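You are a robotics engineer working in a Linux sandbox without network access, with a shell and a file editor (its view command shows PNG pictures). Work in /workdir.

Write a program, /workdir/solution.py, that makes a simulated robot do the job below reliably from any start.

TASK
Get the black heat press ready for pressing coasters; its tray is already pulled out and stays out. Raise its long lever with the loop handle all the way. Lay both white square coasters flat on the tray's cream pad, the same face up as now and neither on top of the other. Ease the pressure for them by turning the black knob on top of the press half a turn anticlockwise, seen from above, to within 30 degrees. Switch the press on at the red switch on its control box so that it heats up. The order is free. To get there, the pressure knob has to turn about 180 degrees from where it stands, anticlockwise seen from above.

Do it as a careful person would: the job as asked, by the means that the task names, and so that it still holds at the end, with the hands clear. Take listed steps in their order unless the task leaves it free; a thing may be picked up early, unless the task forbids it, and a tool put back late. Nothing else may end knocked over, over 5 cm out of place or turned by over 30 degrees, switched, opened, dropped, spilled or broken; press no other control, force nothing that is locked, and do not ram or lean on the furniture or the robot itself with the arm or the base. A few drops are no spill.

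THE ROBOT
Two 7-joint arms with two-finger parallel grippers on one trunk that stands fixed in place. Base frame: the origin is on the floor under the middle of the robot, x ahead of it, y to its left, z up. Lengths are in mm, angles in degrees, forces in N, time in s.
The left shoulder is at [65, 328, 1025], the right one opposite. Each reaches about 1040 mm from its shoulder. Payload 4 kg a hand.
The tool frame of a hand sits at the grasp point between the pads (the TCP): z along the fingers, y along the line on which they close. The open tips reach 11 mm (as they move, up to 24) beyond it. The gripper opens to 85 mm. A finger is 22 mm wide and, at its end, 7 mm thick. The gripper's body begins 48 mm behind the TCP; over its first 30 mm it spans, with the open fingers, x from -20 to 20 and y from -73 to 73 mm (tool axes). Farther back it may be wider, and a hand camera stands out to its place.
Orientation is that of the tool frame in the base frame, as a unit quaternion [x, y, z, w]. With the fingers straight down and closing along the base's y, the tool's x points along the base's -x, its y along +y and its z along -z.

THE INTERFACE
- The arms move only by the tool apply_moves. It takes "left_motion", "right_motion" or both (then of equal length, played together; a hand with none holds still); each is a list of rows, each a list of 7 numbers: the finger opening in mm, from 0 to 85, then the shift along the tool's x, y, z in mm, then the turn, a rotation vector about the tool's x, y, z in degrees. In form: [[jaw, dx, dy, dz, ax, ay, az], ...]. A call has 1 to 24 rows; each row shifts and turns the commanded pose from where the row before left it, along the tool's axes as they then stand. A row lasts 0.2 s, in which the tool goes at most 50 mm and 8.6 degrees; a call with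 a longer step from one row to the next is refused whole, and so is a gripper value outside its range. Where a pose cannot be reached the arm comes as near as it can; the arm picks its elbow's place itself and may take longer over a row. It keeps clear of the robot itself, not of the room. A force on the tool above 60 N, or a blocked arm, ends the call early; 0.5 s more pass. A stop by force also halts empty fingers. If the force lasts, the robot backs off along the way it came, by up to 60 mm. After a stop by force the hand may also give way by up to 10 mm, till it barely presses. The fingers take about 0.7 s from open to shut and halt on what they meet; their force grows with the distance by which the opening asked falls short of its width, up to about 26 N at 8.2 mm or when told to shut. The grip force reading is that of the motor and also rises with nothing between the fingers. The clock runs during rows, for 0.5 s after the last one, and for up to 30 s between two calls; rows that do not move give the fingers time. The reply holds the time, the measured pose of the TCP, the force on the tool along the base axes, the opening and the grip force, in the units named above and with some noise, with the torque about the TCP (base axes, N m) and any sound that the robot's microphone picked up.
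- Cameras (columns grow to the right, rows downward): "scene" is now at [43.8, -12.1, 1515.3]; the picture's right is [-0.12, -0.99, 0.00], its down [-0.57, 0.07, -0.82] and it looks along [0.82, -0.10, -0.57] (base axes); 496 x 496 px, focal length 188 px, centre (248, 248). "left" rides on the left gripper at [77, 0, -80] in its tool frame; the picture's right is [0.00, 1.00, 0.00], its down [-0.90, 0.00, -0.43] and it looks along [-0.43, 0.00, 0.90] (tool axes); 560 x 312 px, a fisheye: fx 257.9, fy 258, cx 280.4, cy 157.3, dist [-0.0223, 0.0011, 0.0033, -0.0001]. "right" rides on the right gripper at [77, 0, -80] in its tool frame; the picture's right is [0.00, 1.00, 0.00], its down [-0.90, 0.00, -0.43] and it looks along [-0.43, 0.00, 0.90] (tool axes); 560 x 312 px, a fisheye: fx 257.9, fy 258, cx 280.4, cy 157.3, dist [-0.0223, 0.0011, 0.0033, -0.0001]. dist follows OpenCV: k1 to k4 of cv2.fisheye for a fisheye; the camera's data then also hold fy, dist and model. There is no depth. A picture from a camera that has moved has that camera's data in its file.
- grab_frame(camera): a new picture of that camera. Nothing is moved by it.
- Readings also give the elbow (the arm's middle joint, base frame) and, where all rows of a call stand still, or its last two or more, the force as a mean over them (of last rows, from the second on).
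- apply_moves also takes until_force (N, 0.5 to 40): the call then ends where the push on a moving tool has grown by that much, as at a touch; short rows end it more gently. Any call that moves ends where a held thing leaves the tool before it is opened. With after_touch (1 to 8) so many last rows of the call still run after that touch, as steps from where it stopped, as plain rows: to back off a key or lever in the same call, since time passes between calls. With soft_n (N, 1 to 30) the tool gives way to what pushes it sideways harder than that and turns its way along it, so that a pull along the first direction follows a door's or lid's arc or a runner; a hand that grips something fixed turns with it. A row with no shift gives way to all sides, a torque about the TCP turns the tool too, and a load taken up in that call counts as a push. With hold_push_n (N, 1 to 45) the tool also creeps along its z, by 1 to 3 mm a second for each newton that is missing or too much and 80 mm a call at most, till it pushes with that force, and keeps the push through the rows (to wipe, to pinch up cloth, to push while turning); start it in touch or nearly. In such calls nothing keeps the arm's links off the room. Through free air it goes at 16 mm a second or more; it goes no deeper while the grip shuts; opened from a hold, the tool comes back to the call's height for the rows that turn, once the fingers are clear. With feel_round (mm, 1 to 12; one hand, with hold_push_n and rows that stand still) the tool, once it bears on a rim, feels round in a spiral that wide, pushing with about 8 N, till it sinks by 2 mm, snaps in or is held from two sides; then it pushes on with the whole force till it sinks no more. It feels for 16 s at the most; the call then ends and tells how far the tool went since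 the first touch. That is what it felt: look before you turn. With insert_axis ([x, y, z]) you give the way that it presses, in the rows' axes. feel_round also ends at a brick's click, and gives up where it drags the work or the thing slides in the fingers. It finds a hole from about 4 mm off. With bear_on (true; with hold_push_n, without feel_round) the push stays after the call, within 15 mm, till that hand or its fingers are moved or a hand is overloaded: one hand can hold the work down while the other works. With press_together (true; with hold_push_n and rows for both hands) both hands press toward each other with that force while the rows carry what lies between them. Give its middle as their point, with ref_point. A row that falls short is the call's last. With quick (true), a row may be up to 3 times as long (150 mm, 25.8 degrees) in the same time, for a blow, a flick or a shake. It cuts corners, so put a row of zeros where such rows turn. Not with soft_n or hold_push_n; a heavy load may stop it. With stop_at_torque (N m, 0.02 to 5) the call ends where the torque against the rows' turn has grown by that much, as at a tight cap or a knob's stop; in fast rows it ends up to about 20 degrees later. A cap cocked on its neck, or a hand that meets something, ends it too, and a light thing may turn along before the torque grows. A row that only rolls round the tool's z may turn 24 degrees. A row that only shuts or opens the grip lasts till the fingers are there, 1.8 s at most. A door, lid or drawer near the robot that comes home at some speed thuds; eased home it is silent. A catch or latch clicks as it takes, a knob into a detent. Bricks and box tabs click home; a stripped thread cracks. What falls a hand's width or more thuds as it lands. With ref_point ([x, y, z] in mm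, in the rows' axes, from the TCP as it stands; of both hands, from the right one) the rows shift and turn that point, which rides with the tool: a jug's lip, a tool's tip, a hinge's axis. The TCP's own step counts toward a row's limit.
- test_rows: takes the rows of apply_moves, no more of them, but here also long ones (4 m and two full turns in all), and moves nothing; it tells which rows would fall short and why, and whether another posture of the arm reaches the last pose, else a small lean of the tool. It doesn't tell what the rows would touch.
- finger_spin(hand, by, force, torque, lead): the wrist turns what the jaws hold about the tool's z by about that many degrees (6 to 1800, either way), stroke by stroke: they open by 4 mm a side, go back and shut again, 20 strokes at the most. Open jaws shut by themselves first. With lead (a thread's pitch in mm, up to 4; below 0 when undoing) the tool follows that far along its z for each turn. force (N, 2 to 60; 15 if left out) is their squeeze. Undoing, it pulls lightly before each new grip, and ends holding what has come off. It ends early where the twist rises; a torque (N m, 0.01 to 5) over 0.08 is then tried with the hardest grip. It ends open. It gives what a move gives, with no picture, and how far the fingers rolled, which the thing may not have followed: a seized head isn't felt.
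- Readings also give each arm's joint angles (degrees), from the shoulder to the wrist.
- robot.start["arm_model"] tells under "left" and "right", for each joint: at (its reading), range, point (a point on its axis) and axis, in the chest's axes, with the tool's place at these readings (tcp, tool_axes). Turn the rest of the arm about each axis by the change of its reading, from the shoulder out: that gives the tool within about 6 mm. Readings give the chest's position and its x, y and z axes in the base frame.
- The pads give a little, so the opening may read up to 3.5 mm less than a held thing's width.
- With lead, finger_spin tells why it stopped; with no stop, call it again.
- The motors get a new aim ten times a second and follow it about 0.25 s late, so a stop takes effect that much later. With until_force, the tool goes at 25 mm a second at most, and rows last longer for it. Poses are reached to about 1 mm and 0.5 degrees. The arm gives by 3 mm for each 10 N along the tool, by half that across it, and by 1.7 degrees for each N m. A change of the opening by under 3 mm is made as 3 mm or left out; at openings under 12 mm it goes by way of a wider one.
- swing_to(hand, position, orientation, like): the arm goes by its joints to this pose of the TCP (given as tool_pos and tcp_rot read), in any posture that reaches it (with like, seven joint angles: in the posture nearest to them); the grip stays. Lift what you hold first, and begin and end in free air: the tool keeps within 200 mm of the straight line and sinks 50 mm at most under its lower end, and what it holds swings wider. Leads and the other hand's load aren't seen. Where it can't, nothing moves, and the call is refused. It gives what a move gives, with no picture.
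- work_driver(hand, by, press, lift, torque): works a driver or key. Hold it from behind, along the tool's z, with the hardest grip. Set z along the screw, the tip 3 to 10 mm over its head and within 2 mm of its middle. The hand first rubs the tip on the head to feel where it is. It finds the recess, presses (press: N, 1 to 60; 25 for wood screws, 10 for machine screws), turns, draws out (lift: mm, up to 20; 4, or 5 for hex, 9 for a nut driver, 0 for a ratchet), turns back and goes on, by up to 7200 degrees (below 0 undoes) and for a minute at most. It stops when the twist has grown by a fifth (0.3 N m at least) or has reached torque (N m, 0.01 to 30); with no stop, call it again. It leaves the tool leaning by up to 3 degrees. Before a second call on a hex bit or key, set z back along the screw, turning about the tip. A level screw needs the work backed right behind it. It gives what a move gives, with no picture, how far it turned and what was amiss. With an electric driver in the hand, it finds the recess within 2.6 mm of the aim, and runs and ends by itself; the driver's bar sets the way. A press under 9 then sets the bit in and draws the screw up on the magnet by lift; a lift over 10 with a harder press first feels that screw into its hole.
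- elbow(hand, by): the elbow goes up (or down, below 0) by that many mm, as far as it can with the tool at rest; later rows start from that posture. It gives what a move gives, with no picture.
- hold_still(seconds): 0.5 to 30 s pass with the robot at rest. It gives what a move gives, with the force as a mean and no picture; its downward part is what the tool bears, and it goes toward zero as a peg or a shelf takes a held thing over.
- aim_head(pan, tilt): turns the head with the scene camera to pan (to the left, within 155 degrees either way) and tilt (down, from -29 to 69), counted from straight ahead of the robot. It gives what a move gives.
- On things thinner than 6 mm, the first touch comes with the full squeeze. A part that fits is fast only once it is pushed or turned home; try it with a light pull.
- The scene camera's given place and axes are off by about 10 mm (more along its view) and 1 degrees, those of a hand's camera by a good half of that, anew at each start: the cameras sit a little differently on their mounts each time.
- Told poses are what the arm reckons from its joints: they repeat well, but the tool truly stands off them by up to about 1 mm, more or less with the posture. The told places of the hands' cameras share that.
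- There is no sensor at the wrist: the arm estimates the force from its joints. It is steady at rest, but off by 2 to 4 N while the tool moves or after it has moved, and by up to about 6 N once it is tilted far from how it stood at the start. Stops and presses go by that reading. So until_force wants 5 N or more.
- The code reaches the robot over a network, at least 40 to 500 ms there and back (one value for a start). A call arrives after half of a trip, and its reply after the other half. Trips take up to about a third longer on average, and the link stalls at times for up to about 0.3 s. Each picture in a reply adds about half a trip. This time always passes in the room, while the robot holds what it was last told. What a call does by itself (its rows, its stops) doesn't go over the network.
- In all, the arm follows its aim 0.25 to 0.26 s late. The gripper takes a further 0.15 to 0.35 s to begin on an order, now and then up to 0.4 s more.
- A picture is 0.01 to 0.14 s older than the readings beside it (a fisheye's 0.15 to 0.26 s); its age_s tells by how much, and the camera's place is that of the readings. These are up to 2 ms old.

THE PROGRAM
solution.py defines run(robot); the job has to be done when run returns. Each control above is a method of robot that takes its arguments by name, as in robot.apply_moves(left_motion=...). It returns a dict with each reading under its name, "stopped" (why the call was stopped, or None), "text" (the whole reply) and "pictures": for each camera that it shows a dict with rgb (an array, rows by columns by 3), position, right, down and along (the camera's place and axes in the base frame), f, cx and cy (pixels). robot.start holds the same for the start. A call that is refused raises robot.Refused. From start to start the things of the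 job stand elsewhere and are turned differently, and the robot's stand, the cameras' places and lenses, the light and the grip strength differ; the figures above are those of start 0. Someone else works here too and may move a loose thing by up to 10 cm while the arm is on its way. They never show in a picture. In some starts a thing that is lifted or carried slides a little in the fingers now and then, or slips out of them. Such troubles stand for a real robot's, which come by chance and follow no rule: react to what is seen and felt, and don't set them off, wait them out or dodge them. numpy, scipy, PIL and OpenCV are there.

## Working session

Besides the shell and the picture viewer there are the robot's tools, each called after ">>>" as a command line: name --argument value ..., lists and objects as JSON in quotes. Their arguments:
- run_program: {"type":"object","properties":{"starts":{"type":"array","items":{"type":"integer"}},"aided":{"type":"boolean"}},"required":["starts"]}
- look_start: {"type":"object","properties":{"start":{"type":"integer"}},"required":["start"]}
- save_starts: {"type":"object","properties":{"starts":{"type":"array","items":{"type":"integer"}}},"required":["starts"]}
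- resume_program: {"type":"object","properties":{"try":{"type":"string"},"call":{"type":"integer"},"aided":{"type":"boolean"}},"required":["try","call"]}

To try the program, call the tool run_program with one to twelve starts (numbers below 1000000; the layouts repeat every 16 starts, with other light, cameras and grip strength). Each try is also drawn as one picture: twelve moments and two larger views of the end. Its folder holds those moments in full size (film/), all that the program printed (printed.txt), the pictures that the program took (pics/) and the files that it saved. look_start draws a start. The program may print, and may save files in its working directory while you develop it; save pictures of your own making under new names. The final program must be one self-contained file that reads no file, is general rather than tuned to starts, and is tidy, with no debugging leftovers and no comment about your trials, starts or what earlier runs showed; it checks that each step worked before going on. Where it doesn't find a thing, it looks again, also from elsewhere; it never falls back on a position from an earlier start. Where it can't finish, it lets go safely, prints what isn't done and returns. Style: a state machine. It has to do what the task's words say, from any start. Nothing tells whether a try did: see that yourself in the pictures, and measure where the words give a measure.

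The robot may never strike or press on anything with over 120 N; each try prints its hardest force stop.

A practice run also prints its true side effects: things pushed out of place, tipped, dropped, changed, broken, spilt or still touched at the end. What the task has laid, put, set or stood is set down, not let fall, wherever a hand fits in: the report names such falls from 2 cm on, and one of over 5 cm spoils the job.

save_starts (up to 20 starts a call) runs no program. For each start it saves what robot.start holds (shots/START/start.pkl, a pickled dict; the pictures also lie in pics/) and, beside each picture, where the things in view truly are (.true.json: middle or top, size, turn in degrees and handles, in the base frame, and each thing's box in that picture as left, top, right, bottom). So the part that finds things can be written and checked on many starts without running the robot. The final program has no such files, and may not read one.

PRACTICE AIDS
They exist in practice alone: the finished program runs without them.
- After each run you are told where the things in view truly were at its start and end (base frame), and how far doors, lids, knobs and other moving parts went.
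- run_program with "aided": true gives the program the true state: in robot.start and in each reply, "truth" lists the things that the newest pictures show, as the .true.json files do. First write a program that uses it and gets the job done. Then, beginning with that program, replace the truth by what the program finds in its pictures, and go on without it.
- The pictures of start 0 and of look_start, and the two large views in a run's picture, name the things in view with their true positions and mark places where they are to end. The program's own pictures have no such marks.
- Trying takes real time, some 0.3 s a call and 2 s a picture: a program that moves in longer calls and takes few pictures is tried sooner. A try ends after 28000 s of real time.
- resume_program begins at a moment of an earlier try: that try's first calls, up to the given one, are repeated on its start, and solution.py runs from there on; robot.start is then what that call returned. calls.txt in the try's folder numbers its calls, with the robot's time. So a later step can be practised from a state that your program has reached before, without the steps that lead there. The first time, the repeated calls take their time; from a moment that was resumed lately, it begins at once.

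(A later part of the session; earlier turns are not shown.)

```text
truly, at the end (base frame, mm): heat press lever middle [797.0, 4.0, 1259.0], turned to 74.9 degrees (shut 0.0, open 75.0); blank coaster middle [626.0, -279.0, 814.0], turned -106.0 degrees; heat press pad top [549.0, -279.0, 812.0], turned -45.0 degrees; blank coaster middle [531.0, -197.0, 814.0], turned -11.0 degrees; pressure knob middle [969.0, -170.0, 1145.0], turned to -182.0 degrees (shut -270.0, open 270.0); red power switch middle [839.0, -292.0, 938.0], turned to 22.0 degrees (shut 0.0, open 22.0); pearl vinyl roll middle [545.0, 401.0, 1018.0], turned -45.0 degrees; roll end cap middle [413.0, 269.0, 908.0], turned -45.0 degrees; opal vinyl roll middle [582.0, 365.0, 1021.0], turned -45.0 degrees; pale vinyl roll middle [541.0, 398.0, 965.0], turned -45.0 degrees; roll end cap middle [451.0, 233.0, 909.0], turned -45.0 degrees; bronze vinyl roll middle [577.0, 361.0, 965.0], turned -45.0 degrees; glitter gold vinyl roll middle [529.0, 385.0, 908.0], turned -45.0 degrees; satin black vinyl roll middle [634.0, 302.0, 1027.0], turned -45.0 degrees; roll end cap middle [555.0, 140.0, 1027.0], turned -45.0 degrees; glitter purple vinyl roll middle [567.0, 350.0, 909.0], turned -45.0 degrees
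truly, parts that move: heat press lever turns from 0 (shut) to 75 (open) degrees: -0 at the start, -0 to 75 on the way, 74.9 at the end; pressure knob turns from -270 (shut) to 270 (open) degrees: -0 at the start, -182.3 to 0.9 on the way, -182 at the end; red power switch turns from 0 (shut) to 22 (open) degrees: -0 at the start, -0 to 22 on the way, 22 at the end; heat press tray slides from 0 (shut) to 310 (open) mm: 310 at the start, 310 to 310 on the way, 310 at the end; heat press start key slides from 0 (shut) to 2 (open) mm: -0 at the start, -0 to -0 on the way, -0 at the end; heat press plus key slides from 0 (shut) to 2 (open) mm: -0 at the start, -0 to -0 on the way, -0 at the end; toggle link turns from -3 (shut) to 140 (open) degrees: -0 at the start, -0 to 132.8 on the way, 132.7 at the end; heat press swing arm turns from 0 (shut) to 46 (open) degrees: -0 at the start, -0 to -0 on the way, -0 at the end
The press is ready.

start 219: the program ran to its end; ended at 350 s after 170 calls; force stops 0; side effects: none; picture: runs/028_start219/film.png
truly, at the start (base frame, mm): heat press lever middle [704.0, 98.0, 1115.0], turned to -0.0 degrees (shut 0.0, open 75.0); blank coaster middle [509.0, 78.0, 722.0], turned -45.0 degrees; heat press pad top [549.0, -279.0, 812.0], turned -45.0 degrees; blank coaster middle [617.0, 33.0, 722.0], turned -45.0 degrees; pressure knob middle [969.0, -170.0, 1145.0], turned to -0.0 degrees (shut -270.0, open 270.0); pearl vinyl roll middle [545.0, 401.0, 1018.0], turned -45.0 degrees; roll end cap middle [413.0, 269.0, 908.0], turned -45.0 degrees; opal vinyl roll middle [582.0, 365.0, 1021.0], turned -45.0 degrees; pale vinyl roll middle [541.0, 398.0, 965.0], turned -45.0 degrees; roll end cap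 middle [451.0, 233.0, 909.0], turned -45.0 degrees; bronze vinyl roll middle [577.0, 361.0, 965.0], turned -45.0 degrees; glitter gold vinyl roll middle [529.0, 385.0, 908.0], turned -45.0 degrees; satin black vinyl roll middle [634.0, 302.0, 1027.0], turned -45.0 degrees; roll end cap middle [555.0, 140.0, 1027.0], turned -45.0 degrees; glitter purple vinyl roll middle [567.0, 350.0, 909.0], turned -45.0 degrees; roll end cap middle [507.0, 174.0, 917.0], turned -45.0 degrees
truly, at the end (base frame, mm): heat press lever middle [797.0, 4.0, 1259.0], turned to 74.9 degrees (shut 0.0, open 75.0); blank coaster middle [626.0, -297.0, 814.0], turned -12.0 degrees; heat press pad top [549.0, -279.0, 812.0], turned -45.0 degrees; blank coaster middle [533.0, -192.0, 814.0], turned -20.0 degrees; pressure knob middle [969.0, -170.0, 1145.0], turned to -177.4 degrees (shut -270.0, open 270.0); red power switch middle [839.0, -292.0, 938.0], turned to 22.0 degrees (shut 0.0, open 22.0); pearl vinyl roll middle [545.0, 401.0, 1018.0], turned -45.0 degrees; roll end cap middle [413.0, 269.0, 908.0], turned -45.0 degrees; opal vinyl roll middle [582.0, 365.0, 1021.0], turned -45.0 degrees; pale vinyl roll middle [541.0, 398.0, 965.0], turned -45.0 degrees; roll end cap middle [451.0, 233.0, 909.0], turned -45.0 degrees; bronze vinyl roll middle [577.0, 361.0, 965.0], turned -45.0 degrees; glitter gold vinyl roll middle [529.0, 385.0, 908.0], turned -45.0 degrees; satin black vinyl roll middle [634.0, 302.0, 1027.0], turned -45.0 degrees; roll end cap middle [555.0, 140.0, 1027.0], turned -45.0 degrees; glitter purple vinyl roll middle [567.0, 350.0, 909.0], turned -45.0 degrees
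truly, parts that move: heat press lever turns from 0 (shut) to 75 (open) degrees: -0 at the start, -0 to 75 on the way, 74.9 at the end; pressure knob turns from -270 (shut) to 270 (open) degrees: -0 at the start, -177.7 to 0.7 on the way, -177.4 at the end; red power switch turns from 0 (shut) to 22 (open) degrees: -0 at the start, -0 to 22 on the way, 22 at the end; heat press tray slides from 0 (shut) to 310 (open) mm: 310 at the start, 310 to 310 on the way, 310 at the end; heat press start key slides from 0 (shut) to 2 (open) mm: -0 at the start, -0 to -0 on the way, -0 at the end; heat press plus key slides from 0 (shut) to 2 (open) mm: -0 at the start, -0 to -0 on the way, -0 at the end; toggle link turns from -3 (shut) to 140 (open) degrees: -0 at the start, -0 to 132.8 on the way, 132.7 at the end; heat press swing arm turns from 0 (shut) to 46 (open) degrees: -0 at the start, -0 to -0 on the way, -0 at the end
The press is ready.

start 220: the program ran to its end; ended at 371 s after 184 calls; force stops 0; side effects: none; picture: runs/028_start220/film.png
truly, at the start (base frame, mm): heat press lever middle [704.0, 98.0, 1115.0], turned to -0.0 degrees (shut 0.0, open 75.0); blank coaster middle [523.0, 107.0, 722.0], turned 50.0 degrees; heat press pad top [549.0, -279.0, 812.0], turned -45.0 degrees; blank coaster middle [633.0, 46.0, 722.0], turned 39.0 degrees; pressure knob middle [969.0, -170.0, 1145.0], turned to -0.0 degrees (shut -270.0, open 270.0); red power switch middle [839.0, -292.0, 937.0], turned to -0.0 degrees (shut 0.0, open 22.0); pearl vinyl roll middle [545.0, 401.0, 1018.0], turned -45.0 degrees; roll end cap middle [413.0, 269.0, 908.0], turned -45.0 degrees; opal vinyl roll middle [582.0, 365.0, 1021.0], turned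 -45.0 degrees; pale vinyl roll middle [541.0, 398.0, 965.0], turned -45.0 degrees; roll end cap middle [451.0, 233.0, 909.0], turned -45.0 degrees; bronze vinyl roll middle [577.0, 361.0, 965.0], turned -45.0 degrees; glitter gold vinyl roll middle [529.0, 385.0, 908.0], turned -45.0 degrees; satin black vinyl roll middle [634.0, 302.0, 1027.0], turned -45.0 degrees; roll end cap middle [555.0, 140.0, 1027.0], turned -45.0 degrees; glitter purple vinyl roll middle [567.0, 350.0, 909.0], turned -45.0 degrees
truly, at the end (base frame, mm): heat press lever middle [797.0, 4.0, 1259.0], turned to 74.9 degrees (shut 0.0, open 75.0); blank coaster middle [625.0, -292.0, 814.0], turned 79.0 degrees; heat press pad top [549.0, -279.0, 812.0], turned -45.0 degrees; blank coaster middle [532.0, -195.0, 814.0], turned 76.0 degrees; pressure knob middle [969.0, -170.0, 1145.0], turned to -180.4 degrees (shut -270.0, open 270.0); red power switch middle [839.0, -291.0, 938.0], turned to 22.0 degrees (shut 0.0, open 22.0); pearl vinyl roll middle [545.0, 401.0, 1018.0], turned -45.0 degrees; roll end cap middle [413.0, 269.0, 908.0], turned -45.0 degrees; opal vinyl roll middle [582.0, 365.0, 1021.0], turned -45.0 degrees; pale vinyl roll middle [541.0, 398.0, 965.0], turned -45.0 degrees; roll end cap middle [451.0, 233.0, 909.0], turned -45.0 degrees; bronze vinyl roll middle [577.0, 361.0, 965.0], turned -45.0 degrees; glitter gold vinyl roll middle [529.0, 385.0, 908.0], turned -45.0 degrees; satin black vinyl roll middle [634.0, 302.0, 1027.0], turned -45.0 degrees; roll end cap middle [555.0, 140.0, 1027.0], turned -45.0 degrees; glitter purple vinyl roll middle [567.0, 350.0, 909.0], turned -45.0 degrees
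truly, parts that move: heat press lever turns from 0 (shut) to 75 (open) degrees: -0 at the start, -0 to 75 on the way, 74.9 at the end; pressure knob turns from -270 (shut) to 270 (open) degrees: -0 at the start, -180.7 to 0.7 on the way, -180.4 at the end; red power switch turns from 0 (shut) to 22 (open) degrees: -0 at the start, -0 to 22 on the way, 22 at the end; heat press tray slides from 0 (shut) to 310 (open) mm: 310 at the start, 310 to 310 on the way, 310 at the end; heat press start key slides from 0 (shut) to 2 (open) mm: -0 at the start, -0 to -0 on the way, -0 at the end; heat press plus key slides from 0 (shut) to 2 (open) mm: -0 at the start, -0 to -0 on the way, -0 at the end; toggle link turns from -3 (shut) to 140 (open) degrees: -0 at the start, -0 to 132.8 on the way, 132.7 at the end; heat press swing arm turns from 0 (shut) to 46 (open) degrees: -0 at the start, -0 to -0 on the way, -0 at the end
The press is ready.

start 221: the program ran to its end; ended at 323 s after 158 calls; force stops 0; side effects: none; picture: runs/028_start221/film.png
truly, at the start (base frame, mm): heat press lever middle [704.0, 98.0, 1115.0], turned to -0.0 degrees (shut 0.0, open 75.0); blank coaster middle [488.0, 78.0, 722.0], turned 56.0 degrees; heat press pad top [549.0, -278.0, 812.0], turned -45.0 degrees; blank coaster middle [580.0, 0.0, 722.0], turned -45.0 degrees; pressure knob middle [969.0, -170.0, 1145.0], turned to -0.0 degrees (shut -270.0, open 270.0); red power switch middle [839.0, -292.0, 937.0], turned to -0.0 degrees (shut 0.0, open 22.0); pearl vinyl roll middle [545.0, 401.0, 1018.0], turned -45.0 degrees; roll end cap middle [413.0, 269.0, 908.0], turned -45.0 degrees; opal vinyl roll middle [582.0, 365.0, 1021.0], turned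 -45.0 degrees; pale vinyl roll middle [541.0, 398.0, 965.0], turned -45.0 degrees; roll end cap middle [451.0, 233.0, 909.0], turned -45.0 degrees; bronze vinyl roll middle [577.0, 361.0, 965.0], turned -45.0 degrees; glitter gold vinyl roll middle [529.0, 385.0, 908.0], turned -45.0 degrees; satin black vinyl roll middle [634.0, 302.0, 1027.0], turned -45.0 degrees; roll end cap middle [555.0, 140.0, 1027.0], turned -45.0 degrees; glitter purple vinyl roll middle [567.0, 350.0, 909.0], turned -45.0 degrees
truly, at the end (base frame, mm): heat press lever middle [797.0, 4.0, 1259.0], turned to 74.9 degrees (shut 0.0, open 75.0); blank coaster middle [624.0, -288.0, 814.0], turned 79.0 degrees; heat press pad top [549.0, -278.0, 812.0], turned -45.0 degrees; blank coaster middle [529.0, -206.0, 814.0], turned -13.0 degrees; pressure knob middle [969.0, -170.0, 1145.0], turned to -178.8 degrees (shut -270.0, open 270.0); red power switch middle [839.0, -291.0, 938.0], turned to 22.0 degrees (shut 0.0, open 22.0); pearl vinyl roll middle [545.0, 401.0, 1018.0], turned -45.0 degrees; roll end cap middle [413.0, 269.0, 908.0], turned -45.0 degrees; opal vinyl roll middle [582.0, 365.0, 1021.0], turned -45.0 degrees; pale vinyl roll middle [541.0, 398.0, 965.0], turned -45.0 degrees; roll end cap middle [451.0, 233.0, 909.0], turned -45.0 degrees; bronze vinyl roll middle [577.0, 361.0, 965.0], turned -45.0 degrees; glitter gold vinyl roll middle [529.0, 385.0, 908.0], turned -45.0 degrees; satin black vinyl roll middle [634.0, 302.0, 1027.0], turned -45.0 degrees; roll end cap middle [555.0, 140.0, 1027.0], turned -45.0 degrees; glitter purple vinyl roll middle [567.0, 350.0, 909.0], turned -45.0 degrees
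truly, parts that move: heat press lever turns from 0 (shut) to 75 (open) degrees: -0 at the start, -0 to 75 on the way, 74.9 at the end; pressure knob turns from -270 (shut) to 270 (open) degrees: -0 at the start, -179.1 to 1.1 on the way, -178.8 at the end; red power switch turns from 0 (shut) to 22 (open) degrees: -0 at the start, -0 to 22 on the way, 22 at the end; heat press tray slides from 0 (shut) to 310 (open) mm: 310 at the start, 310 to 310 on the way, 310 at the end; heat press start key slides from 0 (shut) to 2 (open) mm: -0 at the start, -0 to -0 on the way, -0 at the end; heat press plus key slides from 0 (shut) to 2 (open) mm: -0 at the start, -0 to -0 on the way, -0 at the end; toggle link turns from -3 (shut) to 140 (open) degrees: -0 at the start, -0 to 132.8 on the way, 132.7 at the end; heat press swing arm turns from 0 (shut) to 46 (open) degrees: -0 at the start, -0 to -0 on the way, -0 at the end
The press is ready.

start 222: the program ran to its end; ended at 324 s after 171 calls; force stops 0; side effects: none; picture: runs/028_start222/film.png
truly, at the start (base frame, mm): heat press lever middle [669.0, 134.0, 1115.0], turned to -0.0 degrees (shut 0.0, open 75.0); blank coaster middle [499.0, 151.0, 722.0], turned 140.0 degrees; heat press pad top [514.0, -243.0, 812.0], turned -45.0 degrees; blank coaster middle [544.0, 35.0, 722.0], turned -45.0 degrees; pressure knob middle [934.0, -135.0, 1145.0], turned to -0.0 degrees (shut -270.0, open 270.0); red power switch middle [803.0, -257.0, 937.0], turned to -0.0 degrees (shut 0.0, open 22.0); pearl vinyl roll middle [509.0, 436.0, 1018.0], turned -45.0 degrees; opal vinyl roll middle [547.0, 400.0, 1021.0], turned -45.0 degrees; roll end cap middle [378.0, 304.0, 908.0], turned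 -45.0 degrees; pale vinyl roll middle [505.0, 433.0, 965.0], turned -45.0 degrees; roll end cap middle [416.0, 269.0, 909.0], turned -45.0 degrees; roll end cap middle [520.0, 176.0, 1027.0], turned -45.0 degrees; bronze vinyl roll middle [542.0, 396.0, 965.0], turned -45.0 degrees; satin black vinyl roll middle [598.0, 337.0, 1027.0], turned -45.0 degrees; roll end cap middle [511.0, 171.0, 973.0], turned -45.0 degrees; roll end cap middle [471.0, 209.0, 917.0], turned -45.0 degrees
truly, at the end (base frame, mm): heat press lever middle [762.0, 40.0, 1259.0], turned to 74.9 degrees (shut 0.0, open 75.0); blank coaster middle [589.0, -252.0, 814.0], turned 171.0 degrees; heat press pad top [514.0, -243.0, 812.0], turned -45.0 degrees; blank coaster middle [495.0, -160.0, 814.0], turned -10.0 degrees; pressure knob middle [934.0, -135.0, 1145.0], turned to -178.4 degrees (shut -270.0, open 270.0); red power switch middle [804.0, -256.0, 938.0], turned to 22.0 degrees (shut 0.0, open 22.0); pearl vinyl roll middle [509.0, 436.0, 1018.0], turned -45.0 degrees; opal vinyl roll middle [547.0, 400.0, 1021.0], turned -45.0 degrees; roll end cap middle [378.0, 304.0, 908.0], turned -45.0 degrees; pale vinyl roll middle [505.0, 433.0, 965.0], turned -45.0 degrees; roll end cap middle [416.0, 269.0, 909.0], turned -45.0 degrees; roll end cap middle [520.0, 176.0, 1027.0], turned -45.0 degrees; bronze vinyl roll middle [542.0, 396.0, 965.0], turned -45.0 degrees; satin black vinyl roll middle [598.0, 337.0, 1027.0], turned -45.0 degrees; roll end cap middle [511.0, 171.0, 973.0], turned -45.0 degrees; roll end cap middle [471.0, 209.0, 917.0], turned -45.0 degrees
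truly, parts that move: heat press lever turns from 0 (shut) to 75 (open) degrees: -0 at the start, -0 to 75 on the way, 74.9 at the end; pressure knob turns from -270 (shut) to 270 (open) degrees: -0 at the start, -178.7 to 0.6 on the way, -178.4 at the end; red power switch turns from 0 (shut) to 22 (open) degrees: -0 at the start, -0 to 22 on the way, 22 at the end; heat press tray slides from 0 (shut) to 310 (open) mm: 310 at the start, 310 to 310 on the way, 310 at the end; heat press start key slides from 0 (shut) to 2 (open) mm: -0 at the start, -0 to -0 on the way, -0 at the end; toggle link turns from -3 (shut) to 140 (open) degrees: -0 at the start, -0 to 132.8 on the way, 132.7 at the end; heat press swing arm turns from 0 (shut) to 46 (open) degrees: -0 at the start, -0 to -0 on the way, -0 at the end; lifting collar slides from -4 (shut) to 4 (open) mm: 0 at the start, -2 to 0 on the way, -2 at the end
The press is ready.

start 223: the program ran to its end; ended at 313 s after 159 calls; force stops 0; side effects: none; picture: runs/028_start223/film.png
truly, at the start (base frame, mm): heat press lever middle [704.0, 98.0, 1115.0], turned to -0.0 degrees (shut 0.0, open 75.0); blank coaster middle [509.0, 78.0, 722.0], turned -45.0 degrees; heat press pad top [549.0, -279.0, 812.0], turned -45.0 degrees; blank coaster middle [577.0, -17.0, 722.0], turned 44.0 degrees; pressure knob middle [969.0, -170.0, 1145.0], turned to -0.0 degrees (shut -270.0, open 270.0); red power switch middle [839.0, -292.0, 937.0], turned to -0.0 degrees (shut 0.0, open 22.0); pearl vinyl roll middle [545.0, 401.0, 1018.0], turned -45.0 degrees; roll end cap middle [413.0, 269.0, 908.0], turned -45.0 degrees; opal vinyl roll middle [582.0, 365.0, 1021.0], turned -45.0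 degrees; pale vinyl roll middle [541.0, 398.0, 965.0], turned -45.0 degrees; roll end cap middle [451.0, 233.0, 909.0], turned -45.0 degrees; bronze vinyl roll middle [577.0, 361.0, 965.0], turned -45.0 degrees; glitter gold vinyl roll middle [529.0, 385.0, 908.0], turned -45.0 degrees; satin black vinyl roll middle [634.0, 302.0, 1027.0], turned -45.0 degrees; roll end cap middle [555.0, 140.0, 1027.0], turned -45.0 degrees; glitter purple vinyl roll middle [567.0, 350.0, 909.0], turned -45.0 degrees
truly, at the end (base frame, mm): heat press lever middle [797.0, 4.0, 1259.0], turned to 74.9 degrees (shut 0.0, open 75.0); blank coaster middle [625.0, -290.0, 814.0], turned -10.0 degrees; heat press pad top [550.0, -279.0, 812.0], turned -45.0 degrees; blank coaster middle [530.0, -195.0, 814.0], turned 80.0 degrees; pressure knob middle [969.0, -170.0, 1145.0], turned to -180.2 degrees (shut -270.0, open 270.0); red power switch middle [839.0, -292.0, 938.0], turned to 22.0 degrees (shut 0.0, open 22.0); pearl vinyl roll middle [545.0, 401.0, 1018.0], turned -45.0 degrees; roll end cap middle [413.0, 269.0, 908.0], turned -45.0 degrees; opal vinyl roll middle [582.0, 365.0, 1021.0], turned -45.0 degrees; pale vinyl roll middle [541.0, 398.0, 965.0], turned -45.0 degrees; roll end cap middle [451.0, 233.0, 909.0], turned -45.0 degrees; bronze vinyl roll middle [577.0, 361.0, 965.0], turned -45.0 degrees; glitter gold vinyl roll middle [529.0, 385.0, 908.0], turned -45.0 degrees; satin black vinyl roll middle [634.0, 302.0, 1027.0], turned -45.0 degrees; roll end cap middle [555.0, 140.0, 1027.0], turned -45.0 degrees; glitter purple vinyl roll middle [567.0, 350.0, 909.0], turned -45.0 degrees
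truly, parts that move: heat press lever turns from 0 (shut) to 75 (open) degrees: -0 at the start, -0 to 75 on the way, 74.9 at the end; pressure knob turns from -270 (shut) to 270 (open) degrees: -0 at the start, -180.6 to 0.9 on the way, -180.2 at the end; red power switch turns from 0 (shut) to 22 (open) degrees: -0 at the start, -0 to 22 on the way, 22 at the end; heat press tray slides from 0 (shut) to 310 (open) mm: 310 at the start, 310 to 310 on the way, 310 at the end; heat press start key slides from 0 (shut) to 2 (open) mm: -0 at the start, -0 to -0 on the way, -0 at the end; heat press plus key slides from 0 (shut) to 2 (open) mm: -0 at the start, -0 to -0 on the way, -0 at the end; toggle link turns from -3 (shut) to 140 (open) degrees: -0 at the start, -0 to 132.8 on the way, 132.7 at the end; heat press swing arm turns from 0 (shut) to 46 (open) degrees: -0 at the start, -0 to -0 on the way, -0 at the end
The press is ready.
```

```bash
cd /workdir; cmp solution.py runs/028_start223/solution.py && echo "solution.py is the file that ran"; python3 - <<'E'
from PIL import Image, ImageDraw
import glob
ds=sorted(glob.glob('runs/027_*'))+sorted(glob.glob('runs/028_*'))
W,H=384,240
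out=Image.new('RGB',(4*W,4*H))
for i,d in enumerate(ds):
    im=Image.open(d+'/film.png').convert('RGB').crop((640,600,1280,1000)).resize((W,H))
    ImageDraw.Draw(im).text((4,2),d[-8:],fill='white')
    out.paste(im,((i%4)*W,(i//4)*H))
out.save('dev/ends028.png')
E
grep -il thud runs/02[678]_*/calls.txt runs/02[678]_*/printed.txt | wc -l
```

```text
solution.py is the file that ran
0
```

View /workdir/dev/ends028.png

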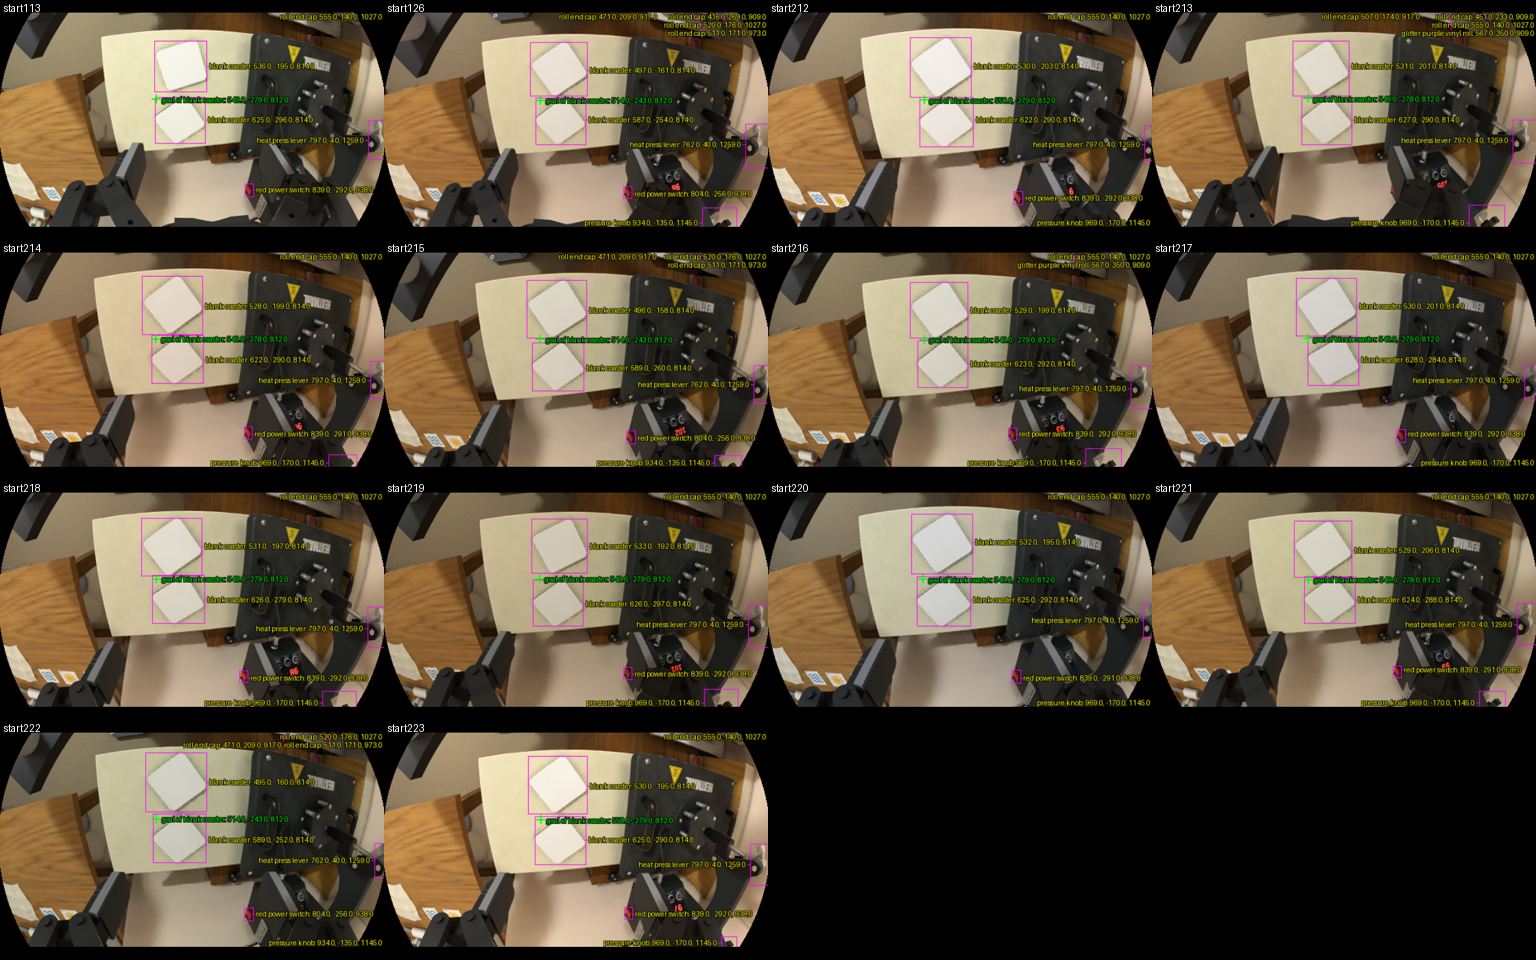

